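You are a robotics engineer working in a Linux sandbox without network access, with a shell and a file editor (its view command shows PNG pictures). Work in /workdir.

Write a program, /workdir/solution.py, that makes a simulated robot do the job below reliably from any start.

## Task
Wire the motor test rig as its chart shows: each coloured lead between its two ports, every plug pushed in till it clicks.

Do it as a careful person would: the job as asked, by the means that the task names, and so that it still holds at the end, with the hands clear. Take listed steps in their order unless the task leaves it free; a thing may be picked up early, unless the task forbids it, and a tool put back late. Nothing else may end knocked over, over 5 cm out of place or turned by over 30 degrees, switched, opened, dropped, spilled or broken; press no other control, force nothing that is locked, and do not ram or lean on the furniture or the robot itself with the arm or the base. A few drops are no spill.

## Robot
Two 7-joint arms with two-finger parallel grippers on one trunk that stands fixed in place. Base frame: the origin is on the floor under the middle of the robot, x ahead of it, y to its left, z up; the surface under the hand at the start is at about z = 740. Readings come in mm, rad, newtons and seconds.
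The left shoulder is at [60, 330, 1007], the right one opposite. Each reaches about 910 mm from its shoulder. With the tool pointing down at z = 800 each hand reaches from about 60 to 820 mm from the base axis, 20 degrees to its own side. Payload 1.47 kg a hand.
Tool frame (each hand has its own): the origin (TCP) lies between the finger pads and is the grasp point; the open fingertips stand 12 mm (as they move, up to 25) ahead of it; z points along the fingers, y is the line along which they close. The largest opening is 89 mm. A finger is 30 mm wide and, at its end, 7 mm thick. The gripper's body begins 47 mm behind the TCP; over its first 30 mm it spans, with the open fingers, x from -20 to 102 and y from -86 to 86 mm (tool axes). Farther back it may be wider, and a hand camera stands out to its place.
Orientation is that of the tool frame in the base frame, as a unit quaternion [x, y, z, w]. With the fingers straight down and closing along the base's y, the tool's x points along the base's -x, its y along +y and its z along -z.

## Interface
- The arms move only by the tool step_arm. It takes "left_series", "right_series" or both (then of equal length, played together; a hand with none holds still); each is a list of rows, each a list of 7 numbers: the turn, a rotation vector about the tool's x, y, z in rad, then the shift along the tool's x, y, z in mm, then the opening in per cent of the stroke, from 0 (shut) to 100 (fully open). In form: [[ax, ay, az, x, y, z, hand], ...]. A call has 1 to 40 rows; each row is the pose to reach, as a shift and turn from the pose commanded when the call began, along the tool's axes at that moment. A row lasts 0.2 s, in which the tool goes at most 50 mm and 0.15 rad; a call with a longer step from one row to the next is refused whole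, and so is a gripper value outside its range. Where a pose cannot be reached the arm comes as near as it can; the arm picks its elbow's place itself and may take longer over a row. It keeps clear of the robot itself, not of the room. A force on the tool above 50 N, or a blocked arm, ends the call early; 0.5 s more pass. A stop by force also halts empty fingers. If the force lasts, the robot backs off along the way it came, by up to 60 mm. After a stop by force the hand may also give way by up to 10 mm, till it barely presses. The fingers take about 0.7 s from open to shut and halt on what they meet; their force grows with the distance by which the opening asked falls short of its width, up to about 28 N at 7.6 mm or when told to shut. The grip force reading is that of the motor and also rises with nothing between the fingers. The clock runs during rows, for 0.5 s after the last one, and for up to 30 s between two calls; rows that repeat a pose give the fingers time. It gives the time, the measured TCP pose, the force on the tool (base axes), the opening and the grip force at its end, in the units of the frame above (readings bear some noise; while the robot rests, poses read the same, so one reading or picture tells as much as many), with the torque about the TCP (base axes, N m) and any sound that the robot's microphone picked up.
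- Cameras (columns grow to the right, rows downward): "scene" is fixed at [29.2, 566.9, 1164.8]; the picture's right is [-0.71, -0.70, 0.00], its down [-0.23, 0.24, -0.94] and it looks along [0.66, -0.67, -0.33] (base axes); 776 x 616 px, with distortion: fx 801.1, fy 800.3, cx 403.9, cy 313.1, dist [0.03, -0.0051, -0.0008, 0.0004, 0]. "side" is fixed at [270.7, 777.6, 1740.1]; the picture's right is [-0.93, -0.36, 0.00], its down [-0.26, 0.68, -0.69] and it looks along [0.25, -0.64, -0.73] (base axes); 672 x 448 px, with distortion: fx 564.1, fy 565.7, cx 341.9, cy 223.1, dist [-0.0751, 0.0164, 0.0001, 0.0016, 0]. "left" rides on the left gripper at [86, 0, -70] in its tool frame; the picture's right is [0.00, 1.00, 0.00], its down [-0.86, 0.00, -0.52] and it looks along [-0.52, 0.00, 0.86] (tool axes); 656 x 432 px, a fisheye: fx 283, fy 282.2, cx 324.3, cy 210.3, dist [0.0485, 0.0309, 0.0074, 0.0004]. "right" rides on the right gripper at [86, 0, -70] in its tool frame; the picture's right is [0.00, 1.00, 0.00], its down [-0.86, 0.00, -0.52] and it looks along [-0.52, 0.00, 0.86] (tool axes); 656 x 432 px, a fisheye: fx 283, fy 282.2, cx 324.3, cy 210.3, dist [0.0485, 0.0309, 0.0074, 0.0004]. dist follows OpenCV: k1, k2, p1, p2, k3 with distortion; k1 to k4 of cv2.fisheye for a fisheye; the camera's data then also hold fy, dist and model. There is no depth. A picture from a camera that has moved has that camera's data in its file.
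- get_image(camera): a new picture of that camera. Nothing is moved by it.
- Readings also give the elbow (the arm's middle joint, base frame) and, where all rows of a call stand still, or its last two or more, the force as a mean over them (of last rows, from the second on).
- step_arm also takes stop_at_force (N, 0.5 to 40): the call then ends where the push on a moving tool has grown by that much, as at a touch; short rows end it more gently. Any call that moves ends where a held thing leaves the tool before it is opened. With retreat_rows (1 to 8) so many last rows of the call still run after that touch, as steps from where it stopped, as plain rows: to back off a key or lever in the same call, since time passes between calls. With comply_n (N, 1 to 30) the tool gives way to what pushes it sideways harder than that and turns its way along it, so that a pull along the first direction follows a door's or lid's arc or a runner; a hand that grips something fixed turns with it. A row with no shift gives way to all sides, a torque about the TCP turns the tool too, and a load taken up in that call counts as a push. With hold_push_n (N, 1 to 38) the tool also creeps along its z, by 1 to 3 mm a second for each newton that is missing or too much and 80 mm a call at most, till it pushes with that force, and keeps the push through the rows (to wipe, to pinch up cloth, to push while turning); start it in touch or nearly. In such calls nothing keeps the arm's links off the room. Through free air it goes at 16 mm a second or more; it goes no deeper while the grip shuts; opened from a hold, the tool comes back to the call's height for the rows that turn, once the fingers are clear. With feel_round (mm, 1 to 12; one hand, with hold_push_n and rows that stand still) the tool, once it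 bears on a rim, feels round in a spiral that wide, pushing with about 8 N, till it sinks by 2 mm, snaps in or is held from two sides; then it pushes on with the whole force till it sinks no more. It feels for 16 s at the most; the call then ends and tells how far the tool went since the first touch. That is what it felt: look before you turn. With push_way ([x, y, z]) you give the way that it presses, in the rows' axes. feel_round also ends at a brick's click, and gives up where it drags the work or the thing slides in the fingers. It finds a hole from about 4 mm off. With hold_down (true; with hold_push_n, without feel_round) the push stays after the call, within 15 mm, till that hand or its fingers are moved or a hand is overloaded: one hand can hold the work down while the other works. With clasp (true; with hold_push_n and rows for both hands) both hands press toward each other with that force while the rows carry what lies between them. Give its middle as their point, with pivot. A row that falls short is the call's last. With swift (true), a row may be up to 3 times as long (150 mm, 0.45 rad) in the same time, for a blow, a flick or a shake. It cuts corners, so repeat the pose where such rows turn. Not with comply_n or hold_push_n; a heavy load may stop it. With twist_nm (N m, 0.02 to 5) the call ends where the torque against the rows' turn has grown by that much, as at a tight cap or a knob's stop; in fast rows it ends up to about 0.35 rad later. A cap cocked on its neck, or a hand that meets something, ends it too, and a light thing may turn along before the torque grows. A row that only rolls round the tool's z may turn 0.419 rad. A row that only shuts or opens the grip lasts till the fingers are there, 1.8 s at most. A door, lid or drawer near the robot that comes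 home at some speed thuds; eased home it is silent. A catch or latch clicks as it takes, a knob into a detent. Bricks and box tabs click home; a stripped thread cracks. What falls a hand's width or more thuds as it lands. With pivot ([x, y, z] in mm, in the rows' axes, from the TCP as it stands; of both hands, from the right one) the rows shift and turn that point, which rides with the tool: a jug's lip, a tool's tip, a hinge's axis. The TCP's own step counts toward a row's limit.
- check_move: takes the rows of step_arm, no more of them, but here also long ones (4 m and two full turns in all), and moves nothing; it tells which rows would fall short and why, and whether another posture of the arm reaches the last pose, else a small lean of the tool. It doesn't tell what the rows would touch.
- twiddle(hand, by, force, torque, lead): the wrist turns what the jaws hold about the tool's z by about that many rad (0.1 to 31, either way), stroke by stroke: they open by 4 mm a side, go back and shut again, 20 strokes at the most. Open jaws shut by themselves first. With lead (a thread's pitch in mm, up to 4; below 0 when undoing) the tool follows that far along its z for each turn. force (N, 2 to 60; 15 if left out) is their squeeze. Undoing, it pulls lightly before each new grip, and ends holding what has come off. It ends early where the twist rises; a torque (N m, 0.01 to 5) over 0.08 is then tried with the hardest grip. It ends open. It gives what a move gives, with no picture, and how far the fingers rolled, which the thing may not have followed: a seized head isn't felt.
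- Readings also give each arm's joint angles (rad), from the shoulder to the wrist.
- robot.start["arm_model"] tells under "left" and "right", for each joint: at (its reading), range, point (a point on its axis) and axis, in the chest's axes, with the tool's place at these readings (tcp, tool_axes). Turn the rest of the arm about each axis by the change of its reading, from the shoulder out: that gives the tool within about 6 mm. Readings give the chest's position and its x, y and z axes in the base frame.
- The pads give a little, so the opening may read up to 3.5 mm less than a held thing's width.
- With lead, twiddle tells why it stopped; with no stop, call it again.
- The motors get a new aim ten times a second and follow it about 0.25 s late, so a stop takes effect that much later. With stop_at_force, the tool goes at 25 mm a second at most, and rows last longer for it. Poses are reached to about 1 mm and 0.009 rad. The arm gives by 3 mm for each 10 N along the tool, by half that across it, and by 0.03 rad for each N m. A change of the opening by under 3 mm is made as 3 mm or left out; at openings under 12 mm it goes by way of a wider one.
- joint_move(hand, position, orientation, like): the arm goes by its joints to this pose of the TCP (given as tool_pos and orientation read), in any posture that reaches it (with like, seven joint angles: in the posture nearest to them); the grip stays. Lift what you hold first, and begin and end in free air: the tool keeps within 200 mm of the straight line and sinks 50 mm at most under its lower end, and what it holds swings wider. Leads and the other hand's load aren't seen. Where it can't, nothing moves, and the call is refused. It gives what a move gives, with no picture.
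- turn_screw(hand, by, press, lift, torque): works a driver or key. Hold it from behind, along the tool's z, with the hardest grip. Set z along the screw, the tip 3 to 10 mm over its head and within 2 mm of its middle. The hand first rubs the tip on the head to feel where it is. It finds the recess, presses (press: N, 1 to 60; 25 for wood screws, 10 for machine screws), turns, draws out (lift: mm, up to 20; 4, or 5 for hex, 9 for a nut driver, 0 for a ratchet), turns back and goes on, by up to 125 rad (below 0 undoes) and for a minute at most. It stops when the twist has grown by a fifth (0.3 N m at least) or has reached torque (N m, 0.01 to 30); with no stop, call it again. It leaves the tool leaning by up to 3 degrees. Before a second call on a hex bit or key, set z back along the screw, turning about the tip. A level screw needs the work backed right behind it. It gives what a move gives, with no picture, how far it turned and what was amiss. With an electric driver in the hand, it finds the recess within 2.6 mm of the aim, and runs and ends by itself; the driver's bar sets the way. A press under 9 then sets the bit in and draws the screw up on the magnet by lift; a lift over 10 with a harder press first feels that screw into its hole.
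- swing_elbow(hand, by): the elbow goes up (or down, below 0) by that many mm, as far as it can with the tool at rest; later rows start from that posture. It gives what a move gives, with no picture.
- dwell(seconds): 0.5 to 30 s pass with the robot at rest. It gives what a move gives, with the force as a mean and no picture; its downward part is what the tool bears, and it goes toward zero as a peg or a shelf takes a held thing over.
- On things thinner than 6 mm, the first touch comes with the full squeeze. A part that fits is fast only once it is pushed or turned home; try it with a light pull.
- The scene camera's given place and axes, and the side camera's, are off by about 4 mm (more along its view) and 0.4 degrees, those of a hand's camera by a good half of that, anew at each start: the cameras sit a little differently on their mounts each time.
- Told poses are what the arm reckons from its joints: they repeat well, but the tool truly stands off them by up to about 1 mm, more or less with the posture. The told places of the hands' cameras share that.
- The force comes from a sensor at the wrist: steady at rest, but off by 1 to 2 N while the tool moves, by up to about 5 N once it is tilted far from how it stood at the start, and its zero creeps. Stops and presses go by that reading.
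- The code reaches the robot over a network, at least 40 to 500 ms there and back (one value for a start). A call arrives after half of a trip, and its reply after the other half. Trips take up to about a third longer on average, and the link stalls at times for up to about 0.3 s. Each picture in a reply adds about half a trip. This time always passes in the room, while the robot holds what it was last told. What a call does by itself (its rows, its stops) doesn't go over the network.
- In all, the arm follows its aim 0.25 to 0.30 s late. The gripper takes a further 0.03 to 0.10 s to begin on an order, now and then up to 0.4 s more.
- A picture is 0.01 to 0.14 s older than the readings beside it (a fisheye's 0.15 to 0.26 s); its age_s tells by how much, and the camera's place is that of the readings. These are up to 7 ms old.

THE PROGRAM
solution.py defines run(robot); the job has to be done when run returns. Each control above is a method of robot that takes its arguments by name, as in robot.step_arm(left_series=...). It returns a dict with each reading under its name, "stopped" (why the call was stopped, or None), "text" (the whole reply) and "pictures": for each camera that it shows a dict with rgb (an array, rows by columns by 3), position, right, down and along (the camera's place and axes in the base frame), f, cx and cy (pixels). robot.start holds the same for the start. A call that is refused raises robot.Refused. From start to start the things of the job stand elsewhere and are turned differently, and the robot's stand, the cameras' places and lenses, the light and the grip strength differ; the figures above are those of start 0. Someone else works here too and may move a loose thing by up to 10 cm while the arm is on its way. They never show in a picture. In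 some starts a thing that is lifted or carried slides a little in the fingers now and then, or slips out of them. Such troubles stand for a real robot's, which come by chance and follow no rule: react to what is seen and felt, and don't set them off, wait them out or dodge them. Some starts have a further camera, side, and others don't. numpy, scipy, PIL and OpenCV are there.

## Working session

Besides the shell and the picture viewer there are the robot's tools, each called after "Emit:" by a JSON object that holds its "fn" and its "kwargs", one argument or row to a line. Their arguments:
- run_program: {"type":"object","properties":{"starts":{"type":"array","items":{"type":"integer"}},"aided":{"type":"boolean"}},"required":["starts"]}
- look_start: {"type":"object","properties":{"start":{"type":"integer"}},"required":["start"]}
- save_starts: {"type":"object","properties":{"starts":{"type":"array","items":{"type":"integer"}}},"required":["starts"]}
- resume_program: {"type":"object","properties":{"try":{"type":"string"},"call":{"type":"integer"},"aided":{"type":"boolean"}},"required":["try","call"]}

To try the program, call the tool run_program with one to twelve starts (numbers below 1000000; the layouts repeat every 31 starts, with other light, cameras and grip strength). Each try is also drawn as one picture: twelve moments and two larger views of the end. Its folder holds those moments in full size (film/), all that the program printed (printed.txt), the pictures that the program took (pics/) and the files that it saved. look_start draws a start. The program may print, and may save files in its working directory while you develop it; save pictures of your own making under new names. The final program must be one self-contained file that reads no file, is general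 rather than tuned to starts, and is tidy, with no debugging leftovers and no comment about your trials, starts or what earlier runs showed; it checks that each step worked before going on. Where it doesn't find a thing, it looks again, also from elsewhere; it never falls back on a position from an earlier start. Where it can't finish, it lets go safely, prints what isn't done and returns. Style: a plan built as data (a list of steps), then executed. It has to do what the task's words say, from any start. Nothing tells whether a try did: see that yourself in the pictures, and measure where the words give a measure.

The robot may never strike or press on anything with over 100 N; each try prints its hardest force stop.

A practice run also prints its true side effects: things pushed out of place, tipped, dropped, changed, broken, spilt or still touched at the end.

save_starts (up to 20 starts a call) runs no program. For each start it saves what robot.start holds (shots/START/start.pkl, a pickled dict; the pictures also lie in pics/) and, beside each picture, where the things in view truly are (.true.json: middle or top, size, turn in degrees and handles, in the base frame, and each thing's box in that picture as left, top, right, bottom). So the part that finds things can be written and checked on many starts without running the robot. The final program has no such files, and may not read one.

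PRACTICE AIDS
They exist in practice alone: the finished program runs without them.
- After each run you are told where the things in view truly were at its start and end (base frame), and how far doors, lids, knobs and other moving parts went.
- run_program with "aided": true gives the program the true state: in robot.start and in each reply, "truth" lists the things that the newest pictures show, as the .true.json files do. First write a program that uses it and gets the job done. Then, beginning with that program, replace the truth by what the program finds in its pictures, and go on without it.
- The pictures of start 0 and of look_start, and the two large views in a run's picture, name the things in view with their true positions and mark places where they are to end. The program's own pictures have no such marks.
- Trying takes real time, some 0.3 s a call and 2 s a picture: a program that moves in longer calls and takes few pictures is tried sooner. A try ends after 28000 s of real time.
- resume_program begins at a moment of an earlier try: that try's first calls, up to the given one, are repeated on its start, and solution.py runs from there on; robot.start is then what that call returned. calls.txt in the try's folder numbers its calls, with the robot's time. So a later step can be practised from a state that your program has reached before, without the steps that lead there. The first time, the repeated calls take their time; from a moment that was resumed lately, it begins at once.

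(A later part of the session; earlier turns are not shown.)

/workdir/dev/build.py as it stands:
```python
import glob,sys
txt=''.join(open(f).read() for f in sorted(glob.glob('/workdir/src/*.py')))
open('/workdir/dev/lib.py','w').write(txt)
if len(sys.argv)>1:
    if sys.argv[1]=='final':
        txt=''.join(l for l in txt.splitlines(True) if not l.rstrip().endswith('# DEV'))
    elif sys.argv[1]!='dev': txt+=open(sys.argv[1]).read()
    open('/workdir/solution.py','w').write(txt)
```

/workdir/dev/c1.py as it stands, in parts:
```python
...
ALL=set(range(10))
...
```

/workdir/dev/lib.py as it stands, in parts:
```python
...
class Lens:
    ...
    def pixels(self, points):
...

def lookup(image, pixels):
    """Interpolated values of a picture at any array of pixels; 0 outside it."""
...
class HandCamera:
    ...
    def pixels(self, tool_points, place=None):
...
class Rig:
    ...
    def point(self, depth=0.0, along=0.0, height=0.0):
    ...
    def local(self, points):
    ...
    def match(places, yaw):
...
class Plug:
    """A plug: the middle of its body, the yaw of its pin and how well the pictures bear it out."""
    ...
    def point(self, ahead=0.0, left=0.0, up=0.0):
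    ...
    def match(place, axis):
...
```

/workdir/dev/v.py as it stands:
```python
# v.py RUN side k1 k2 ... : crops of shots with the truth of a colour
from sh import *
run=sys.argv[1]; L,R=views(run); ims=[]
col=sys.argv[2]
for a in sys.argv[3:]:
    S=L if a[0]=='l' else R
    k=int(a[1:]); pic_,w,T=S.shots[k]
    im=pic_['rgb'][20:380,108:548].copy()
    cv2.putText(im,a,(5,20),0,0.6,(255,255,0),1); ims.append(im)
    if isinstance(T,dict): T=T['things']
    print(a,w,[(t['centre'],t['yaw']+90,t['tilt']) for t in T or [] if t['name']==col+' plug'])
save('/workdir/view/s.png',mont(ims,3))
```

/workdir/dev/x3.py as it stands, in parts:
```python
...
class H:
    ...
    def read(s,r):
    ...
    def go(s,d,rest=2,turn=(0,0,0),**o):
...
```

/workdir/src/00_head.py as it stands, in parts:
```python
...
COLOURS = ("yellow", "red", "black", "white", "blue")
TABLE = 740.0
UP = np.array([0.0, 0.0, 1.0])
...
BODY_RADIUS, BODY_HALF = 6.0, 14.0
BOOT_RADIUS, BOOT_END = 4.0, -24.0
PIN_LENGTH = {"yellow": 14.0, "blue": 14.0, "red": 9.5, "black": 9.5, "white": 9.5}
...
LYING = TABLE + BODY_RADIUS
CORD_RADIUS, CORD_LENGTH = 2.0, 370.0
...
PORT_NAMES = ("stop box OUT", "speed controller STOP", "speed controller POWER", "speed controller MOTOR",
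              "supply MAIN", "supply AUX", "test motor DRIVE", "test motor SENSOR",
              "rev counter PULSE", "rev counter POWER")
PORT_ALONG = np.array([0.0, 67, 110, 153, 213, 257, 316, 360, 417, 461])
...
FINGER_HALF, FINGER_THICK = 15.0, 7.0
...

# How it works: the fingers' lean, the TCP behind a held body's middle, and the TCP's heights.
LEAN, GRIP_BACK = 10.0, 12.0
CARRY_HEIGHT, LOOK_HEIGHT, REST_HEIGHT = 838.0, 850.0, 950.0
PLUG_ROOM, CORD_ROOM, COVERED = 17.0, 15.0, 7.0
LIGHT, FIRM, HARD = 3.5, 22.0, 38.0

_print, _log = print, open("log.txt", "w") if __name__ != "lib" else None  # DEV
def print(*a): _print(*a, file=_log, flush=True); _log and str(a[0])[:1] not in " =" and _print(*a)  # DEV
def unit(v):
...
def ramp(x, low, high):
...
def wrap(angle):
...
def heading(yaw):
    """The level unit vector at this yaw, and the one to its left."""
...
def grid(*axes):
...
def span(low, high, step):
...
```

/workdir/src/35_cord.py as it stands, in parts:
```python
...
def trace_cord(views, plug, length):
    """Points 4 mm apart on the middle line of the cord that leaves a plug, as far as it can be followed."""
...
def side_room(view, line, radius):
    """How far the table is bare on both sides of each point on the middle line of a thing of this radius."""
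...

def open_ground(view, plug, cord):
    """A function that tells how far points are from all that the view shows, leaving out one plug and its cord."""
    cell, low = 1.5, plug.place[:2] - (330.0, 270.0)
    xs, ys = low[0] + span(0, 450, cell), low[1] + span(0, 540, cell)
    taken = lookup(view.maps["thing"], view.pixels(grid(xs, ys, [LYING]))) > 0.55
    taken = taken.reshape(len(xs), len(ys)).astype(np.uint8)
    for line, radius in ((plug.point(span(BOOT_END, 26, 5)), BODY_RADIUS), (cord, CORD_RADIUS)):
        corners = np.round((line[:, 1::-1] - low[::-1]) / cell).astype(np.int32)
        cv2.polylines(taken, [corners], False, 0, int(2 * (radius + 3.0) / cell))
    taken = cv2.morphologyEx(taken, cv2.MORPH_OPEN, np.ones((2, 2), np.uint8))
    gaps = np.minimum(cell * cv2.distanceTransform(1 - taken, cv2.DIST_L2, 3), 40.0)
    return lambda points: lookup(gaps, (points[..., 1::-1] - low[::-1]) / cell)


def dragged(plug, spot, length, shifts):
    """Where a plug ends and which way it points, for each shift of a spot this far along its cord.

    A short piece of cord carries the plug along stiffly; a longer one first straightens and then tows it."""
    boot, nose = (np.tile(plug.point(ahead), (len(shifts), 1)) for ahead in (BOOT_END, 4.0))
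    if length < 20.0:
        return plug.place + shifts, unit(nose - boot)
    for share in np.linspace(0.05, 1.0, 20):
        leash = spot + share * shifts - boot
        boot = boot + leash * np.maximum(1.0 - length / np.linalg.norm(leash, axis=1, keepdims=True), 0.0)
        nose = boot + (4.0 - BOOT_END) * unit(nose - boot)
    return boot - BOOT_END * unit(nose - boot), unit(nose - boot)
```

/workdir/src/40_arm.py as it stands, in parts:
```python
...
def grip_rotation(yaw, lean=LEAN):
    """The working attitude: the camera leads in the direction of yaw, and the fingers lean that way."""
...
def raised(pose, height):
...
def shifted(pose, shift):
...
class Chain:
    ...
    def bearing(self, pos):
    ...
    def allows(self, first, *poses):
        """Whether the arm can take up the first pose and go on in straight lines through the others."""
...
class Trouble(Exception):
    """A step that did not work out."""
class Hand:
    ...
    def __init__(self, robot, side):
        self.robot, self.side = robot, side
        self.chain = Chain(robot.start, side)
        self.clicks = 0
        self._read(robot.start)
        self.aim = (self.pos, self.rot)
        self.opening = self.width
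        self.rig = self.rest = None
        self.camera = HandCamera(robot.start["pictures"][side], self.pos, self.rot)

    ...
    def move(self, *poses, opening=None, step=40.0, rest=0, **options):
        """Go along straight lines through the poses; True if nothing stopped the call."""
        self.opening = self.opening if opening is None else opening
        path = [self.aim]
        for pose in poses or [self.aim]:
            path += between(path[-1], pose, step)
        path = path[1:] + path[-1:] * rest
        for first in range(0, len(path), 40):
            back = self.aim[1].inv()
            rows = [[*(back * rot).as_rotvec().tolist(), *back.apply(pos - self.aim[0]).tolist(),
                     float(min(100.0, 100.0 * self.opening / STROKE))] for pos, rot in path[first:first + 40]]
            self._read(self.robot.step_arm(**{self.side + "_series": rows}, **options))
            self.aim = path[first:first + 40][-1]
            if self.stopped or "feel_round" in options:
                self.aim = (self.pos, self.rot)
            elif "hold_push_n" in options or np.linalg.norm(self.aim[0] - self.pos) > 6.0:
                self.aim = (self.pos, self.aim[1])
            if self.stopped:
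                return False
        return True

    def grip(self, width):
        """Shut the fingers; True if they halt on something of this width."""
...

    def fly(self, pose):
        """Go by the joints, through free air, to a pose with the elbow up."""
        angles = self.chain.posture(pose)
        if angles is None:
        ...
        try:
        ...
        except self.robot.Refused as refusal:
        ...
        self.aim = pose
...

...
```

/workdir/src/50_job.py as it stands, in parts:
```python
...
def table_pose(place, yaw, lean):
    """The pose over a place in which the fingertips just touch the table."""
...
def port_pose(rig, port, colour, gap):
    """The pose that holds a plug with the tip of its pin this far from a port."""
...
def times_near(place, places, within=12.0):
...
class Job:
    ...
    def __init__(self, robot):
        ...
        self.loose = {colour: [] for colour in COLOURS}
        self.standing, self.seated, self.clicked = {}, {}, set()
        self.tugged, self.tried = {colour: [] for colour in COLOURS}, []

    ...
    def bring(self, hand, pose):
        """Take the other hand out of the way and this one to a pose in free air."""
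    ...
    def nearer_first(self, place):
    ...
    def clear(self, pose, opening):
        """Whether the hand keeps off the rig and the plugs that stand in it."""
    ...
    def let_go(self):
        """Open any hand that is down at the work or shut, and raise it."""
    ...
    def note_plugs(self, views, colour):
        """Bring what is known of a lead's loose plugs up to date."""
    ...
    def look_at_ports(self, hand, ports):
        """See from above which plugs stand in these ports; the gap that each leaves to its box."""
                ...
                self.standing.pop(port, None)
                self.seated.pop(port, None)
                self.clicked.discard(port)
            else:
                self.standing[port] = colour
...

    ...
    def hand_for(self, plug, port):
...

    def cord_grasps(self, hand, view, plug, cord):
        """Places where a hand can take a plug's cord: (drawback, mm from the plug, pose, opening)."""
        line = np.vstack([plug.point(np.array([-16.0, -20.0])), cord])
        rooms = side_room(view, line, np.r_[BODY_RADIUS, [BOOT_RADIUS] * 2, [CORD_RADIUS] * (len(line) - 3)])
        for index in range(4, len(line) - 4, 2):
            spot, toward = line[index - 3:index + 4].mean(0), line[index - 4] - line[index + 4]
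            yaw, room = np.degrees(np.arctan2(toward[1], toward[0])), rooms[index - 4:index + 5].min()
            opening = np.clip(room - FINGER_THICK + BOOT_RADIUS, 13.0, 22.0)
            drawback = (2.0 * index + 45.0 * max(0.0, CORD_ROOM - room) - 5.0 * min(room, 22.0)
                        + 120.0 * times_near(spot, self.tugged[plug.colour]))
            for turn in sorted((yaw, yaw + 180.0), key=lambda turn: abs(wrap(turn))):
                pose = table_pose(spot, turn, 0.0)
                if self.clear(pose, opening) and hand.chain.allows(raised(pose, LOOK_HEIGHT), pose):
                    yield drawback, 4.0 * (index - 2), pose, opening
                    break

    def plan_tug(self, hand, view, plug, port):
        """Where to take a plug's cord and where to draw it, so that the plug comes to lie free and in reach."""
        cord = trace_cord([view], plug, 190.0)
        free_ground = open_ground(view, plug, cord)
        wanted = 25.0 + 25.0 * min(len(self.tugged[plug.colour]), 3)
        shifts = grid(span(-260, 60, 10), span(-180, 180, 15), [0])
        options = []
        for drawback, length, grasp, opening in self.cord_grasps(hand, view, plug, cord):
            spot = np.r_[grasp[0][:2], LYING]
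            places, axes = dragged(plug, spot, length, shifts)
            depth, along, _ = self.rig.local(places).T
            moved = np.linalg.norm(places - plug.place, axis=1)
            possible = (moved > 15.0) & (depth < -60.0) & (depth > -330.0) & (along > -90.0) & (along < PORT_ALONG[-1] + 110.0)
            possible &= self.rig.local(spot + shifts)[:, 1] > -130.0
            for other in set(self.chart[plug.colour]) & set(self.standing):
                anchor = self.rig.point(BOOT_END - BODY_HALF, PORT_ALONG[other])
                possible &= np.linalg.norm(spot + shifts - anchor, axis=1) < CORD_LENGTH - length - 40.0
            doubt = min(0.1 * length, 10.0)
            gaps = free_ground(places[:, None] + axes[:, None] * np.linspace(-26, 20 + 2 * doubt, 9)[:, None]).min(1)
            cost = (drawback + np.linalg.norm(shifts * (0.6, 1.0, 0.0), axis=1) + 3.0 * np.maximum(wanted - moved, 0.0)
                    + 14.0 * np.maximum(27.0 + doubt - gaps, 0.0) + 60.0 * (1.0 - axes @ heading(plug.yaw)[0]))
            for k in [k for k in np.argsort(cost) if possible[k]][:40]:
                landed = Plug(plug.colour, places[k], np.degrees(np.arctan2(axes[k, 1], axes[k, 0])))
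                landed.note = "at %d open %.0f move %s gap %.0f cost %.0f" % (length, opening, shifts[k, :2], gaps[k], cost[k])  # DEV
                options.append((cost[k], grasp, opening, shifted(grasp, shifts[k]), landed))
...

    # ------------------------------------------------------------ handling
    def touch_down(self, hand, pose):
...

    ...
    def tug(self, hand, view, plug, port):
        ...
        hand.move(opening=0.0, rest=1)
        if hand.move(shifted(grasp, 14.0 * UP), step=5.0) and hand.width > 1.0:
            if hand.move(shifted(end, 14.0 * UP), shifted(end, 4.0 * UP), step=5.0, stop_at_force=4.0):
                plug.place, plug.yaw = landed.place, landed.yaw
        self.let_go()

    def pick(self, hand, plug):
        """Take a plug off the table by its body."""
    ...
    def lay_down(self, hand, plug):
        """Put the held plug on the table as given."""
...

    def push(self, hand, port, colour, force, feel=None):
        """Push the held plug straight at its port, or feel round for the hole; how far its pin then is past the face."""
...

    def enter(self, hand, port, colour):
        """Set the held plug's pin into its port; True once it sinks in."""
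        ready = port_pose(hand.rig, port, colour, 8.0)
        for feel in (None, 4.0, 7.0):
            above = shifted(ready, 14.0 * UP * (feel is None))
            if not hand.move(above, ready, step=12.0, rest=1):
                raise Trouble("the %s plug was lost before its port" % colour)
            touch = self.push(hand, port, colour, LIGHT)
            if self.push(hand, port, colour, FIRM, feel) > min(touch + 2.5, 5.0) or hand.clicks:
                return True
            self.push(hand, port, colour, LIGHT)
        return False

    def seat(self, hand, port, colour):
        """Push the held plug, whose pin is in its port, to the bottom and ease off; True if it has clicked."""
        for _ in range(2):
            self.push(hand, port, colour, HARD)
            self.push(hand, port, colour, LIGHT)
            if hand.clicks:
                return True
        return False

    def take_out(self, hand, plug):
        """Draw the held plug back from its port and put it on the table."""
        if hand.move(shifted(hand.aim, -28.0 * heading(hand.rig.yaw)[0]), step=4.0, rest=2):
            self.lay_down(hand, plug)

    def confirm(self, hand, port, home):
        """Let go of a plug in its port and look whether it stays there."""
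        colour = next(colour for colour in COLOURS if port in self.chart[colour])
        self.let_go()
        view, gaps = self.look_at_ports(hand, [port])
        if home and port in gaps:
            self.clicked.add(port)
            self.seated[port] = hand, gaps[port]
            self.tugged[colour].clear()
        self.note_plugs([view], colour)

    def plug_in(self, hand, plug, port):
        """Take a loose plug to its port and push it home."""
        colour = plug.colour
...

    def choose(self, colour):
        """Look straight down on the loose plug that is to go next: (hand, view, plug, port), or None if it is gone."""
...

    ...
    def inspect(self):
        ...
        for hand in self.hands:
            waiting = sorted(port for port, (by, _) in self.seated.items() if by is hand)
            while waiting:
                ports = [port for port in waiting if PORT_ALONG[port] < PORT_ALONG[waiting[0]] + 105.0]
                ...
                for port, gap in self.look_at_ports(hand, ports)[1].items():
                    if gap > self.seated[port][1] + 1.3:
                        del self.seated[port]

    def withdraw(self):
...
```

View /workdir/view/s.png

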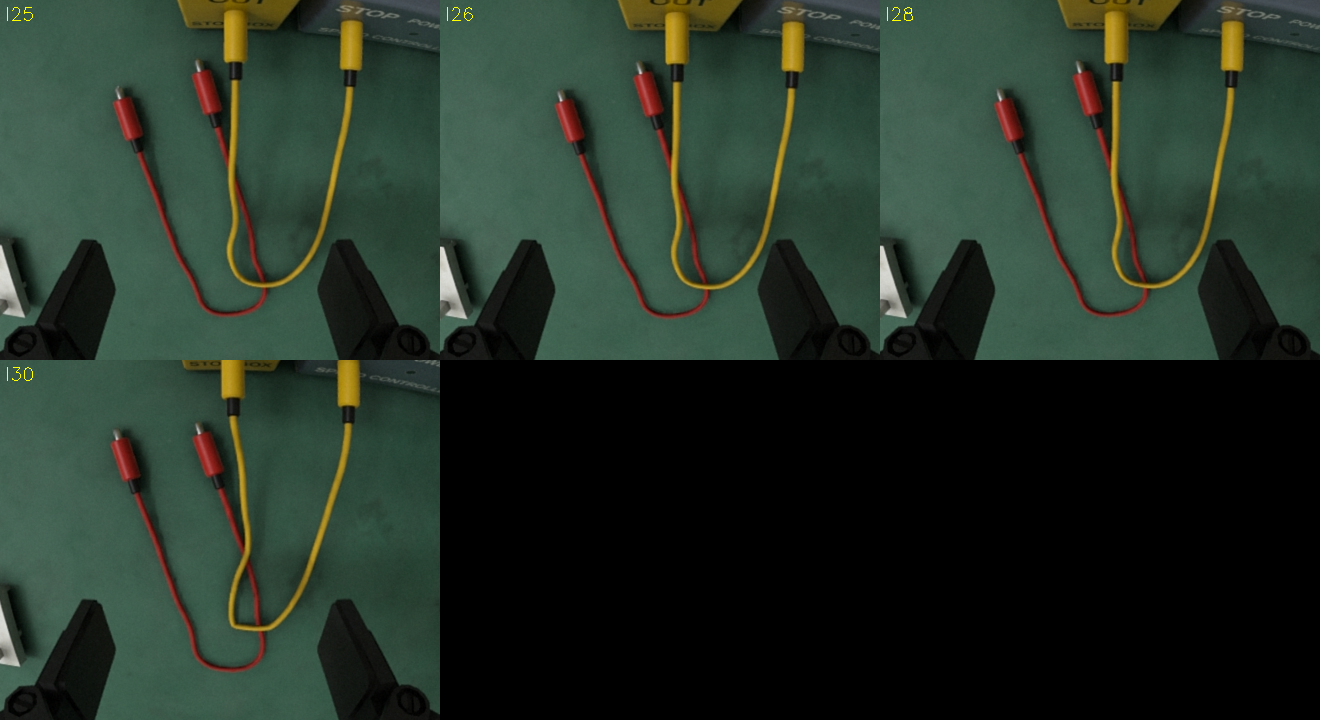

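```bash
cd /workdir; python - <<'EOF'
import re,glob,numpy as np
for f in sorted(glob.glob('runs/0*/log.txt')):
    L=open(f).read().splitlines()
    for i,l in enumerate(L):
        m=re.match(r'\s+t(\d+) (\w) \[(.*?)\] y(\S+) w(\S+) F\[(.*?)\]',l)
        if not m: continue
        p=np.array(m[3].split(),float);F=np.array(m[6].split(),float)
        if np.linalg.norm(F)>4.5 and (p[0]<660 or p[2]>806) : print(f[5:16],l[:110])
EOF
```

```text
009_start19     t656 l [531.7 170.6 849.6] y14 w19.7 F[ 9.4 -0.4 -3.9] q[-0.   0.6] gap999  
009_start19     t658 l [529.6 172.8 855.4] y14 w88.3 F[ 7.5  1.8 -3.8] q[-0.   0.6] gap999  
009_start21     t675 r [611.1 -48.9 767.5] y45 w12.5 F[-1.9  0.6  4.6] q[ 0.  -0.4] gap138  
009_start9/     t590 r [ 682.  -101.1  806.4] y0 w12.5 F[-6.9  3.3 -4.2] q[-0.2  0.3] gap198  {'the right tool went since 
009_start9/     t607 r [ 682.8 -101.5  806.1] y0 w12.0 F[-9.2  1.5  1.1] q[-0.2  0.3] gap196  {'the right tool went since 
017_start19     t696 l [532.6 183.4 849.5] y16 w19.7 F[15.2  0.1 -5.8] q[0.  0.6] gap999  
017_start19     t697 l [539.  184.8 855.2] y16 w64.8 F[ 32.4  -1.3 -17.1] q[0.  0.6] gap999  
017_start2/     t181 r [ 610.2 -118.7  767.6] y41 w12.3 F[-1.6  0.6  5.1] q[ 0.  -0.5] gap106  
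017_start21     t401 r [ 592.  -102.1  767.7] y-46 w12.5 F[-2.5  0.   4.3] q[-0.   1.4] gap137  
017_start21     t878 r [ 597.4 -206.9  767.5] y15 w12.5 F[-1.5  0.1  4.6] q[ 0.  -0.1] gap76  
017_start21     t946 r [ 617.5 -150.4  767.8] y-8 w12.5 F[-1.4 -0.7  4.8] q[-0.   0.6] gap108  
017_start21     t1600 r [604.9 -19.5 767.8] y-61 w12.0 F[-1.8  0.   4.3] q[-0.   1.8] gap180  
017_start9/     t399 l [546.2 183.  848.3] y-157 w20.0 F[ 9.7 -3.4 -4.3] q[ 0.  -2.4] gap999  
```

```bash
cd /workdir; f=runs/017_start9/log.txt; n=$(grep -n "next red plug at (646, 144" $f | cut -d: -f1); sed -n "$n,+18p" $f | cut -c1-170; grep "harm" runs/017_start9/log.txt; cd dev; python v.py 017_start9 red l15 l16 l21 l22 l23
```

```text
  next red plug at (646, 144, 746), yaw 24 m0.75 r10 l15 port 4 
  tug at 8 open 18 move [-80.  60.] gap 28 cost -18 to red plug at (566, 204, 746), yaw 24 m0.00
    t381 l [616.5 131.8 850. ] y-156 w88.8 F[0.  0.3 0. ] q[-0.  -2.4] gap999  
    t383 l [616.5 131.4 829.5] y-156 w12.5 F[-0.1  0.2  0.3] q[-0.  -2.4] gap999  
    t385 l [616.7 131.9 779.9] y-156 w12.5 F[0.  0.3 0.5] q[-0.  -2.4] gap999  
    t386 l [616.7 131.7 780. ] y-156 w17.3 F[0.  0.2 0.5] q[-0.  -2.4] gap999  
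    t389 l [616.7 131.5 766. ] y-156 w17.3 F[-0.1  0.5  1. ] q[-0.  -2.4] gap999  the force on the tool changed by as much as was asked; the commanded pose now lies on th
    t390 l [616.7 131.5 766. ] y-156 w7.7 F[0.1 0.2 0.6] q[ 0.  -2.4] gap999  
    t391 l [615.9 131.8 778.8] y-156 w7.7 F[0.  0.1 0.5] q[-0.  -2.4] gap999  
    t396 l [547.2 184.4 779.6] y-156 w7.7 F[ 2.3 -0.6  0.2] q[ 0.  -2.4] gap999  the force on the tool changed by as much as was asked; the commanded pose now lies on the
    t398 l [548.1 183.5 779.3] y-157 w20.0 F[ 3.5 -1.5  0.6] q[ 0.  -2.4] gap999  
    t399 l [546.2 183.  848.3] y-157 w20.0 F[ 9.7 -3.4 -4.3] q[ 0.  -2.4] gap999  
    t401 l [543.7 184.4 857.7] y-157 w88.8 F[0.3 0.2 0.3] q[ 0.  -2.4] gap999  
    t405 l [566.5 137.9 849.9] y0 w88.3 F[0.4 0.3 0.3] q[-0.   0.5] gap999  
  see ['red plug at (623, 195, 746), yaw 24 m0.70 r24', 'red plug at (576, 214, 746), yaw 63 m0.67 r10'] unseen 0
  next red plug at (623, 195, 746), yaw 24 m0.70 r24 l16 port 4 
    t407 l [543.6 189.4 849.5] y-0 w88.3 F[0.3 0.3 0.4] q[-0.   0.4] gap999  
  see ['red plug at (622, 195, 746), yaw 25 m0.75 r30', 'red plug at (576, 213, 746), yaw 63 m0.74 r24'] unseen 0
  next red plug at (622, 195, 746), yaw 25 m0.75 r30 l17 port 4 
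  harm yellow red False 0 1.0
  harm red yellow False 0 1.0
  harm red white False 0 1.0
  harm black yellow False 0 1.0
  harm white black True 0 0.0
  harm white blue False 0 0.9
  harm blue black False 0 1.0
l15 88.8 [([621.0, 194.0, 746.0], 24.0, 90), ([644.0, 143.0, 746.0], 24.0, 90)]
l16 88.3 [([621.0, 194.0, 746.0], 25.0, 90), ([574.0, 212.0, 747.0], 63.0, 87)]
l21 88.8 [([690.0, -58.0, 777.0], -1.0, 94), ([557.0, 179.0, 749.0], 238.0, 76)]
l22 88.8 [([690.0, -57.0, 777.0], -2.0, 93), ([555.0, 264.0, 747.0], 91.0, 89)]
l23 88.8 [([690.0, -57.0, 777.0], -2.0, 93), ([555.0, 264.0, 747.0], 91.0, 89)]
```

View /workdir/view/s.png

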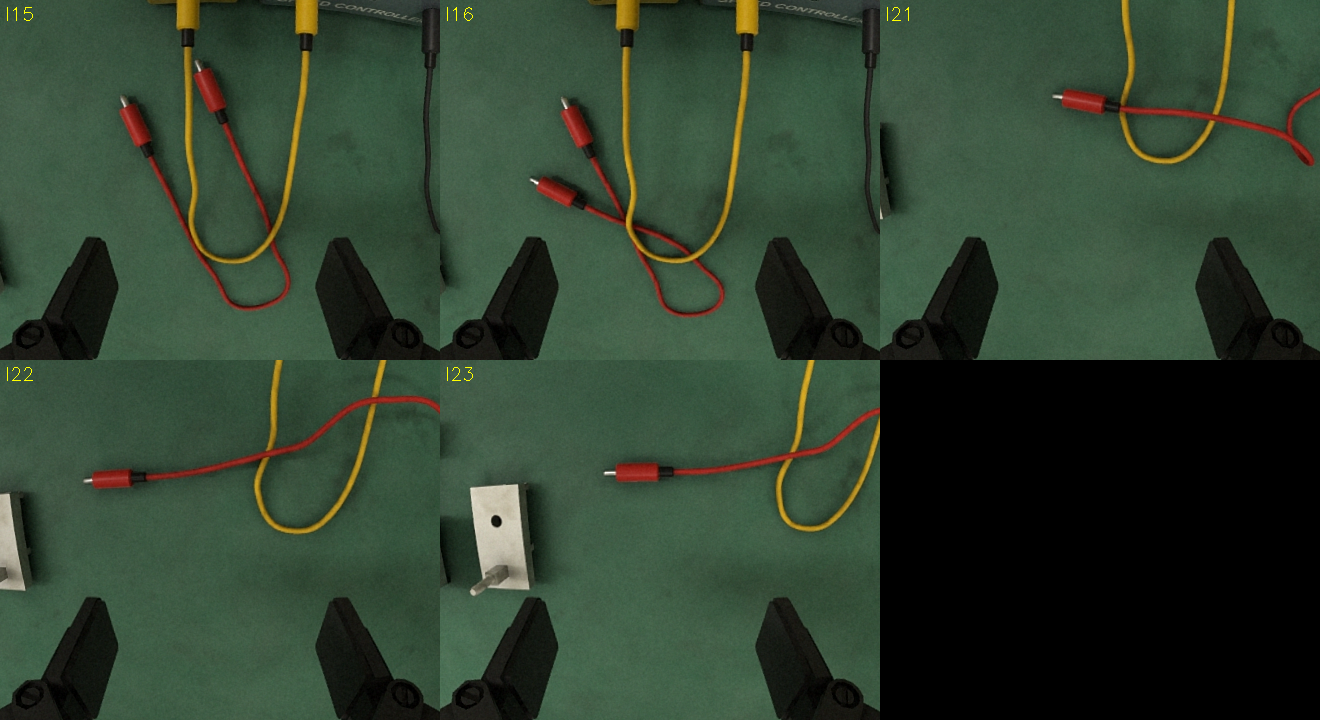

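```bash
cd /workdir; python - <<'EOF'
import re
def sub(path, old, new):
    s=open(path).read(); assert s.count(old)==1,(path,old[:60],s.count(old)); open(path,'w').write(s.replace(old,new))
def block(path, first, after, new):
    s=open(path).read(); i=s.index(first); j=s.index(after,i); open(path,'w').write(s[:i]+new+s[j:])

sub('src/00_head.py','''# How it works: the fingers' lean, the TCP behind a held body's middle, and the TCP's heights.
LEAN, GRIP_BACK = 10.0, 12.0
CARRY_HEIGHT, LOOK_HEIGHT, REST_HEIGHT = 838.0, 850.0, 950.0
PLUG_ROOM, CORD_ROOM, COVERED = 17.0, 15.0, 7.0
LIGHT, FIRM, HARD = 3.5, 22.0, 38.0
''','''# How an arm that pushes ahead gives way, for each newton: it sags and swerves (mm) and pitches (rad).
SAG, PITCH = 0.26, 0.0012

# ---------------------------------------------------------------- how the work is done
# The fingers' lean, the TCP behind a held body's middle, and the TCP's heights.
LEAN, GRIP_BACK = 10.0, 12.0
CARRY_HEIGHT, LOOK_HEIGHT, REST_HEIGHT = 838.0, 850.0, 950.0
# The bare table that the fingers need on each side of a plug's or a cord's middle, and what a covered plug has.
PLUG_ROOM, CORD_ROOM, COVERED = 17.0, 15.0, 7.0
# Pushes in newtons: to touch, to tell a hole from a wall, to bottom a plug after its click, and the most.
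TOUCH, PROBE, FIRM, HARD = 3.0, 14.0, 18.0, 35.0
''')

A='src/40_arm.py'
sub(A,'''        self.opening = self.width
''','''        self.opening, self.idle = self.width, self.force
''')
sub(A,'''            if self.stopped or "feel_round" in options:
                self.aim = (self.pos, self.rot)
            elif "hold_push_n" in options or np.linalg.norm(self.aim[0] - self.pos) > 6.0:
                self.aim = (self.pos, self.aim[1])
''','''            if self.stopped or "feel_round" in options:
                self.aim = (self.pos, self.rot)
            elif np.linalg.norm(self.aim[0] - self.pos) > 6.0 > np.linalg.norm(self.force):
                self.aim = (self.pos, self.aim[1])
''')
sub(A,'''    def fly(self, pose):
''','''    def touch(self, reach):
        """Go slowly toward the rig till something is felt; True if it is."""
        self.idle = self.force
        return not self.move(shifted(self.aim, reach * heading(self.rig.yaw)[0]), step=1.2, stop_at_force=TOUCH)

    def press(self, force, line=None):
        """Push the held plug into the rig in small steps, up to this force or firmly past its click.

        A side force would jam the pin. So each step allows for how the loaded arm gives way, and steers off the
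        side force that is left or, if a point of it is given, back onto a straight line."""
        inward, left = heading(self.rig.yaw)
        sag = SAG * (UP - np.sin(np.radians(self.chain.bearing(self.pos) - self.rig.yaw)) * left)
        rise = 3.0
        for _ in range(24):
            load = self.force - self.idle
            if -load @ inward > (FIRM if self.clicks else force) or (self.aim[0] - self.pos) @ inward > 22.0:
                return
            steer = 0.3 * load if line is None else 0.1 * load + 0.8 * (line - self.pos)
            shift = (2.5 - steer @ inward) * inward + steer + rise * sag
            turn = 0.7 * (grip_rotation(self.rig.yaw) * self.rot.inv()).as_rotvec() - PITCH * rise * left
            if not self.move((self.aim[0] + shift, Rotation.from_rotvec(turn) * self.aim[1]), rest=1):
                return
            rise = np.clip((self.idle + load - self.force) @ inward, 0.0, 5.0)

    def ease(self):
        """Take the push off, where the hand stands."""
        if (self.aim[0] - self.pos) @ heading(self.rig.yaw)[0] > 2.0:
            self.move((self.pos + heading(self.rig.yaw)[0], grip_rotation(self.rig.yaw)), step=6.0, rest=1)

    def fly(self, pose):
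''')

J='src/50_job.py'
sub(J,'''        self.standing, self.seated, self.clicked = {}, {}, set()
''','''        self.standing, self.seated, self.home_gaps = {}, set(), {}
''')
sub(J,'''                self.seated.pop(port, None)
                self.clicked.discard(port)
''','''                self.seated.discard(port)
                self.home_gaps.pop(port, None)
''')
block(J,'    def push(self, hand, port','    def choose(self','''    def enter(self, hand, port, colour):
        """Set the held plug's pin against its port and push; True once it sinks in."""
        ready, inward = port_pose(hand.rig, port, colour, 8.0), heading(hand.rig.yaw)[0]
        pin = hand.rig.point(along=PORT_ALONG[port]) - port_pose(hand.rig, port, colour, 0.0)[0]
        way, tip = ready[1].inv().apply([inward, pin]).tolist()
        for feel in (None, 4.0, 7.0):
            if not hand.move(shifted(ready, 14.0 * UP * (feel is None)), ready, step=12.0, rest=1):
                raise Trouble("the %s plug was lost before its port" % colour)
            hand.touch(18.0)
            touched = hand.pos
            if feel:
                hand.move(rest=6, hold_push_n=10.0, feel_round=feel, push_way=way, pivot=tip)
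            hand.press(PROBE)
            print("  enter", feel, "touch %.1f sank %.1f" % ((touched - ready[0]) @ inward - 8, (hand.pos - touched) @ inward))  # DEV
            if hand.clicks or (hand.pos - touched) @ inward > 1.2 or (hand.pos - ready[0]) @ inward > 14.5:
                return True
            hand.ease()
        return False

    def press_by_boot(self, hand, gap):
        """Take a plug that stands between the fingers, this far from its box, by its boot and push it by its shoulder."""
        inward = heading(hand.rig.yaw)[0]
        hand.move(opening=18.0, rest=1)
        hand.touch(25.0)
        for back in (1.0, 5.0):
            hand.move((hand.pos - (2 * BODY_HALF + gap + back) * inward - 8.0 * UP if back < 2 else hand.pos - back * inward,
                       grip_rotation(hand.rig.yaw)), opening=18.0, step=10.0, rest=1)
            hand.idle = hand.force
            if hand.grip(2 * BOOT_RADIUS):
                hand.move(shifted(hand.aim, 3.5 * UP), step=1.5, rest=1)
                hand.press(HARD, line=hand.pos)
                hand.ease()
                return
            hand.move(opening=18.0, rest=1)

    def confirm(self, hand, port):
        """Let go of a plug in its port and see that it stays there; it is home if it has clicked."""
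        colour = next(colour for colour in COLOURS if port in self.chart[colour])
        self.let_go()
        view, gaps = self.look_at_ports(hand, [port])
        self.note_plugs([view], colour)
        if port not in gaps:
            raise Trouble("the %s plug did not stay in the %s port" % (colour, PORT_NAMES[port]))
        if hand.clicks:
            self.home_gaps[port] = hand, gaps[port]
        if not self.is_home(port, gaps[port]):
            raise Trouble("the %s plug did not click into the %s port" % (colour, PORT_NAMES[port]))
        self.seated.add(port)
        self.tugged[colour].clear()

    def is_home(self, port, gap):
        return port in self.home_gaps and gap < self.home_gaps[port][1] + 1.3

    def plug_in(self, hand, plug, port):
        """Take a loose plug to its port and push it home."""
        colour = plug.colour
        self.tried.append(plug.place)
        self.pick(hand, plug)
        self.loose[colour] = [other for other in self.loose[colour] if other is not plug]
        if not hand.move(raised(port_pose(hand.rig, port, colour, 25.0), CARRY_HEIGHT), step=20.0):
            raise Trouble("the %s plug was lost on its way" % colour)
        hand.view()  # DEV
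        hand.clicks = 0
        if not self.enter(hand, port, colour):
            if hand.move(port_pose(hand.rig, port, colour, 25.0), step=5.0):
                self.lay_down(hand, plug)
                self.loose[colour].append(plug)
            raise Trouble("the %s plug did not find the %s port" % (colour, PORT_NAMES[port]))
        if port not in FORCE_BOOT:  # DEV
         pass  # DEV
        hand.press(HARD)
        hand.ease()
        if not hand.clicks:
            self.press_by_boot(hand, 4.5)
        self.confirm(hand, port)

    def push_home(self, port):
        """Push again on a plug that stands in its port but is not home."""
        colour, place = self.standing[port], self.rig.point(along=PORT_ALONG[port])
        hand = self.home_gaps[port][0] if port in self.home_gaps else self.nearer_first(place)[0]
        gap = self.look_at_ports(hand, [port])[1].get(port)
        if gap is None:
            return
        grasp = port_pose(hand.rig, port, colour, gap - PIN_LENGTH[colour])
        self.bring(hand, raised(grasp, LOOK_HEIGHT))
        hand.move(raised(grasp, CARRY_HEIGHT), opening=26.0, rest=3)
        if not hand.move(grasp, step=5.0, stop_at_force=4.0):
            raise Trouble("the fingers met something at the %s port" % PORT_NAMES[port])
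        hand.clicks = 0
        self.press_by_boot(hand, np.clip(gap + 1.0, 1.0, 8.0))
        self.confirm(hand, port)

''')
sub(J,'''        if port not in FORCE_BOOT:  # DEV
         pass  # DEV
''','')
sub(J,'''            waiting = sorted(port for port, (by, _) in self.seated.items() if by is hand)
''','''            waiting = sorted(port for port in self.seated if self.home_gaps[port][0] is hand)
''')
sub(J,'''                    if gap > self.seated[port][1] + 1.3:
                        del self.seated[port]
''','''                    if not self.is_home(port, gap):
                        self.seated.discard(port)
''')

# tugs
C='src/35_cord.py'
block(C,'def open_ground(','def dragged(','''def clearance(view, bare, plug, cord):
    """A function that tells how far points are from whatever is not bare table, leaving out one plug and its cord.

    It is given a function that tells at which of the view's pixels the table counts as bare."""
    cell, low = 1.5, plug.place[:2] - (330.0, 270.0)
    xs, ys = low[0] + span(0, 450, cell), low[1] + span(0, 540, cell)
    taken = ~bare(view.pixels(grid(xs, ys, [TABLE + 2 * CORD_RADIUS])))
    taken = taken.reshape(len(xs), len(ys)).astype(np.uint8)
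    for line, radius in ((plug.point(span(BOOT_END, 26, 5)), BODY_RADIUS), (cord, CORD_RADIUS)):
        corners = np.round((line[:, 1::-1] - low[::-1]) / cell).astype(np.int32)
        cv2.polylines(taken, [corners], False, 0, int(2 * (radius + 3.0) / cell))
    taken = cv2.morphologyEx(taken, cv2.MORPH_OPEN, np.ones((2, 2), np.uint8))
    gaps = np.minimum(cell * cv2.distanceTransform(1 - taken, cv2.DIST_L2, 3), 40.0)
    return lambda points: 40.0 - lookup(40.0 - gaps, (points[..., 1::-1] - low[::-1]) / cell)


def finger_room(gaps, others, spot, yaw):
    """How far the table is bare on both sides of a spot, all along the fingers; others are points to keep off as well."""
    axes = np.array(heading(yaw))
    offsets = grid(span(-FINGER_HALF - 3, FINGER_HALF + 3, 3), span(-30, 30, 1))
    taken = np.vstack([offsets[gaps(spot + offsets @ axes) < 1.0], (others - spot) @ axes.T, [(0.0, 30.0)]])
    return abs(taken[abs(taken[:, 0]) < FINGER_HALF + 4, 1]).min()


''')
block(J,'    def cord_grasps(','    # ------------------------------------------------------------ handling','''    def cord_grasps(self, hand, view, plug, cord):
        """Places where a hand can take a plug's cord: (drawback, mm from the plug, pose, opening)."""
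        line = np.vstack([plug.point(np.array([-16.0, -20.0])), cord])
        gaps = clearance(view, lambda pixels: lookup(view.seen - view.maps["thing"], pixels) > 0.45, plug, cord)
        for index in range(4, len(line) - 4, 2):
            spot, toward = line[index - 3:index + 4].mean(0), line[index - 4] - line[index + 4]
            yaw = np.degrees(np.arctan2(toward[1], toward[0]))
            room = finger_room(gaps, line[abs(np.arange(len(line)) - index) > 8], spot, yaw)
            opening = np.clip(room - FINGER_THICK + BOOT_RADIUS, 13.0, 22.0)
            drawback = (1.5 * index + 60.0 * max(0.0, CORD_ROOM - room) - 5.0 * min(room, 22.0)
                        + 250.0 * times_near(spot, self.tugged[plug.colour]))
            for turn in sorted((yaw, yaw + 180.0), key=lambda turn: abs(wrap(turn))):
                pose = table_pose(spot, turn, 0.0)
                if self.clear(pose, opening) and hand.chain.allows(raised(pose, LOOK_HEIGHT), pose):
                    yield drawback, 4.0 * (index - 2), pose, opening
                    break

    def plan_tug(self, hand, view, plug, port):
        """Where to take a plug's cord and where to draw it, so that the plug comes to lie free and in reach."""
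        cord = trace_cord([view], plug, 230.0)
        wired = sum((view.maps[colour] for colour in set(self.standing.values()) - {plug.colour}), 0.0 * view.seen)
        off_things = clearance(view, lambda pixels: lookup(view.maps["thing"], pixels) < 0.55, plug, cord)
        off_wired = clearance(view, lambda pixels: lookup(wired, pixels) < 0.4, plug, cord)
        wanted = 20.0 + 25.0 * min(len(self.tugged[plug.colour]), 3)
        shifts = grid(span(-260, 60, 10), span(-180, 180, 10), [0])
        options = []
        for drawback, length, grasp, opening in self.cord_grasps(hand, view, plug, cord):
            spot = np.r_[grasp[0][:2], LYING]
            places, axes = dragged(plug, spot, length, shifts)
            depth, along, _ = self.rig.local(places).T
            moved = np.linalg.norm(places - plug.place, axis=1)
            possible = (moved > 12.0) & (depth < -55.0) & (depth > -330.0) & (along > -90.0) & (along < PORT_ALONG[-1] + 110.0)
            possible &= self.rig.local(spot + shifts)[:, 1] > -130.0
            for other in set(self.chart[plug.colour]) & set(self.standing):
                anchor = self.rig.point(BOOT_END - BODY_HALF, PORT_ALONG[other])
                possible &= np.linalg.norm(spot + shifts - anchor, axis=1) < CORD_LENGTH - length - 40.0
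            doubt = min(0.1 * length, 10.0)
            gaps = off_things(places[:, None] + axes[:, None] * np.linspace(-26, 20 + 2 * doubt, 9)[:, None]).min(1)
            passing = off_wired(spot + shifts[:, None] * np.linspace(0.1, 1.0, 24)[:, None]).min(1)
            cost = (drawback + np.linalg.norm(shifts * (0.6, 1.0, 0.0), axis=1) + 3.0 * np.maximum(wanted - moved, 0.0)
                    + 14.0 * np.maximum(25.0 + doubt - gaps, 0.0) + 60.0 * (1.0 - axes @ heading(plug.yaw)[0])
                    + 500.0 * ramp(passing, 12.0, 4.0))
            for k in [k for k in np.argsort(cost) if possible[k]][:40]:
                landed = Plug(plug.colour, places[k], np.degrees(np.arctan2(axes[k, 1], axes[k, 0])))
                landed.note = "at %d open %.0f move %s gap %.0f pass %.0f cost %.0f" % (length, opening, shifts[k, :2], gaps[k], passing[k], cost[k])  # DEV
                options.append((cost[k], grasp, opening, shifted(grasp, shifts[k]), landed))
        for _, grasp, opening, end, landed in sorted(options, key=lambda option: option[0])[:300]:
            if self.clear(end, 20.0) and self.hand_for(landed, port) and hand.chain.allows(grasp, end):
                print("  tug", landed.note, "to", landed)  # DEV
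                return hand, grasp, opening, end, landed
        return None

''')
sub(J,'''        if hand.move(shifted(grasp, 14.0 * UP), step=5.0) and hand.width > 1.0:
            if hand.move(shifted(end, 14.0 * UP), shifted(end, 4.0 * UP), step=5.0, stop_at_force=4.0):
                plug.place, plug.yaw = landed.place, landed.yaw
        self.let_go()
''','''        if not hand.move(shifted(grasp, 14.0 * UP), step=5.0, rest=1) or hand.width < 1.0:
            raise Trouble("the fingers did not close on the %s cord" % plug.colour)
        hand.idle = hand.force
        drawn = hand.move(shifted(end, 14.0 * UP), shifted(end, 4.0 * UP), step=5.0, stop_at_force=4.0)
        share = np.linalg.norm((hand.pos - grasp[0])[:2]) / np.linalg.norm(end[0] - grasp[0])
        if share > 0.6:
            plug.place, plug.yaw = landed.place, landed.yaw
        if not drawn or np.linalg.norm(hand.force - hand.idle) > 2.0:
            # Something has caught: slacken it, or it would cling to the rising fingers.
            hand.move(shifted(hand.aim, min(share * np.linalg.norm(end[0] - grasp[0]), 35.0) * unit(grasp[0] - end[0])), step=8.0)
        self.let_go()
''')
EOF
cat dev/c1.py; grep -n "side_room\|open_ground" src/*.py
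```

```text
# offline check of tug plans on logged views
from sh import *
import sys,time,lib
lib.print=print
class Rb: pass
def job_for(s,y0,standing):
    rb=Rb(); rb.start=load(s); lib.print=lambda *a:None
    j=Job(rb); j.rig=j.left.rig=j.right.rig=Rig(np.array([705,y0,778.]),0.); j.right.chain.wall=y0-695
    j.chart={'yellow':(0,1),'red':(2,4),'black':(3,6),'white':(5,9),'blue':(7,8)}
    j.standing={p:c for c in j.chart for p in j.chart[c] if p in standing}
    lib.print=print
    return j
ims=[]
ALL=set(range(10))
for run,s,y0,sh,col,st,pick in (('009_start19',19,205,'l19','red',ALL-{2,4},(666,221)),('009_start19',19,205,'l25','red',ALL-{2,4},(596,173)),('009_start2',2,205,'l17','red',ALL-{2,4},(635,195)),('009_start2',2,205,'l19','red',ALL-{2,4},(593,199)),
   ('009_start17',17,205,'l13','red',ALL-{2,4,3,6},(661,196)),('009_start21',21,205,'r25','white',ALL-{2,4,5},(597,85)),('009_start19',19,205,'r25','white',ALL-{2,4,5},(684,10)),('009_start25',25,205,'r5','black',{0,1},(548,-113)),('009_start9',9,155,'r40','white',ALL-{2,4,5},(627,-21))):
    j=job_for(s,y0,st); v=views(run)[sh[0]=='r'][int(sh[1:])]; hand=j.hands[sh[0]=='r']
    j.note_plugs([v],col); plug,port=min(j.pairs(col),key=lambda p:np.linalg.norm(p[0].place[:2]-pick))
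    t=time.time(); plan=j.plan_tug(hand,v,plug,port); print('t',time.time()-t)
    im=draw(v,trace_cord([v],plug,190.))
    if plan:
        _,g,o,e,l=plan
        im=draw(v,np.linspace(np.r_[g[0][:2],742],np.r_[e[0][:2],742],30),(0,255,255),im); im=draw(v,[np.r_[g[0][:2],742]],(0,255,255),im,4); im=draw(v,l.point(span(-24,24,3)),(255,255,255),im,2)
    ims.append(im[20:400,108:548])
save('/workdir/view/s.png',mont(ims,3))
src/35_cord.py:58:def side_room(view, line, radius):
src/50_job.py:138:            plug.room = side_room(view, plug.point(span(-24, 9, 3)), BODY_RADIUS).min() if plug.match > 0.42 else COVERED
```

```bash
cd /workdir; python - <<'EOF'
def sub(path, old, new):
    s=open(path).read(); assert s.count(old)==1,(path,old[:60],s.count(old)); open(path,'w').write(s.replace(old,new))
def block(path, first, after, new):
    s=open(path).read(); i=s.index(first); j=s.index(after,i); open(path,'w').write(s[:i]+new+s[j:])
J='src/50_job.py'
block(J,'    def press_by_boot(','    def confirm(','''    def press_by_boot(self, hand, colour, gap):
        """Push harder than a grip on its body allows on a plug that stands between the fingers, this far from its box.

        The fingers feel for the box, take the drooping boot, lift it level and bear on the body's shoulder."""
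        inward = heading(hand.rig.yaw)[0]
        hand.move(opening=18.0, rest=1)
        hand.touch(25.0)
        boot = hand.pos - (2 * BODY_HALF + gap + 1.0) * inward - 8.0 * UP
        for back in (0.0, 5.0):
            hand.move((boot - back * inward, grip_rotation(hand.rig.yaw)), step=10.0, rest=1)
            hand.idle = hand.force
            if hand.grip(2 * BOOT_RADIUS):
                hand.move(shifted(hand.aim, UP * 17.0 / max(PIN_LENGTH[colour] - gap, 4.0)), step=1.5, rest=1)
                hand.press(HARD, line=hand.pos)
                hand.ease()
                return
            hand.move(opening=18.0, rest=1)

''')
sub(J,'self.press_by_boot(hand, 4.5)','self.press_by_boot(hand, colour, 4.5)')
sub(J,'self.press_by_boot(hand, np.clip','self.press_by_boot(hand, colour, np.clip')
C='src/35_cord.py'
block(C,'def side_room(','def clearance(','''def side_room(view, plug):
    """How far the table is bare on both sides of a plug's middle line, where the fingers go."""
    ahead, left = grid(span(-24, 9, 3), np.r_[span(-30, -10, 0.5), span(10, 30, 0.5)]).T
    taken = lookup(view.seen - view.maps["thing"], view.pixels(plug.point(ahead, left))) < 0.45
    return np.r_[abs(left[taken]), 30.0].min()


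''')
sub(J,'side_room(view, plug.point(span(-24, 9, 3)), BODY_RADIUS).min() if','side_room(view, plug) if')
sub('dev/c1.py',"for run,s,y0,sh,col,st,pick in (","for run,s,y0,sh,col,st,pick in (('017_start19',19,205,'l25','red',ALL-{2,4},(666,221)),('017_start9',9,155,'l15','red',ALL-{2,4},(646,144)),('017_start2',2,205,'r33','white',ALL-{2,4,9},(644,-85)),")
sub('dev/c1.py','plug,190.','plug,230.')
sub('dev/c1.py','ims.append(im[20:400,108:548])','ims.append(im[20:400,118:538])')
EOF
python dev/build.py dev; cd dev; python c1.py | grep -v "^  see"
```

```text
  tug at 168 open 22 move [-230.   30.] gap 35 pass 40 cost 101 to red plug at (451, 209, 746), yaw -2 m0.00
t 0.2887003421783447
  tug at 8 open 17 move [  0. -20.] gap 25 pass 22 cost -63 to red plug at (646, 124, 746), yaw 24 m0.00
t 0.31087255477905273
  tug at 72 open 19 move [-120.  -50.] gap 32 pass 33 cost 10 to white plug at (521, -110, 746), yaw 16 m0.00
t 0.30481576919555664
  tug at 168 open 19 move [-240.  -10.] gap 40 pass 40 cost 102 to red plug at (441, 192, 746), yaw 4 m0.00
t 0.2608213424682617
  tug at 80 open 22 move [-150.    0.] gap 38 pass 33 cost 14 to red plug at (447, 164, 746), yaw 1 m0.00
t 0.25795984268188477
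  tug at 120 open 22 move [-190.   10.] gap 35 pass 40 cost 52 to red plug at (445, 202, 746), yaw -3 m0.00
t 0.2681128978729248
  tug at 8 open 22 move [-20.  10.] gap 27 pass 24 cost -88 to red plug at (573, 209, 746), yaw 6 m0.00
t 0.2642555236816406
  tug at 136 open 22 move [-210.   20.] gap 36 pass 40 cost 72 to red plug at (451, 209, 746), yaw -5 m0.00
t 0.2694528102874756
  tug at 64 open 16 move [  40. -110.] gap 22 pass 12 cost 181 to white plug at (612, -28, 746), yaw 104 m0.00
t 0.25452375411987305
  tug at 48 open 22 move [-50. -20.] gap 40 pass 24 cost -52 to white plug at (647, -25, 746), yaw 38 m0.00
t 0.22344374656677246
  tug at 64 open 22 move [-120.  -20.] gap 32 pass 40 cost -8 to black plug at (431, -143, 746), yaw 12 m0.00
t 0.22552251815795898
  tug at 16 open 13 move [-20.  10.] gap 30 pass 21 cost -55 to white plug at (607, -11, 746), yaw 46 m0.00
t 0.2505040168762207/workdir/dev/lib.py:570: RuntimeWarning: overflow encountered in multiply
  gaps = np.minimum(cell * cv2.distanceTransform(1 - taken, cv2.DIST_L2, 3), 40.0)
```

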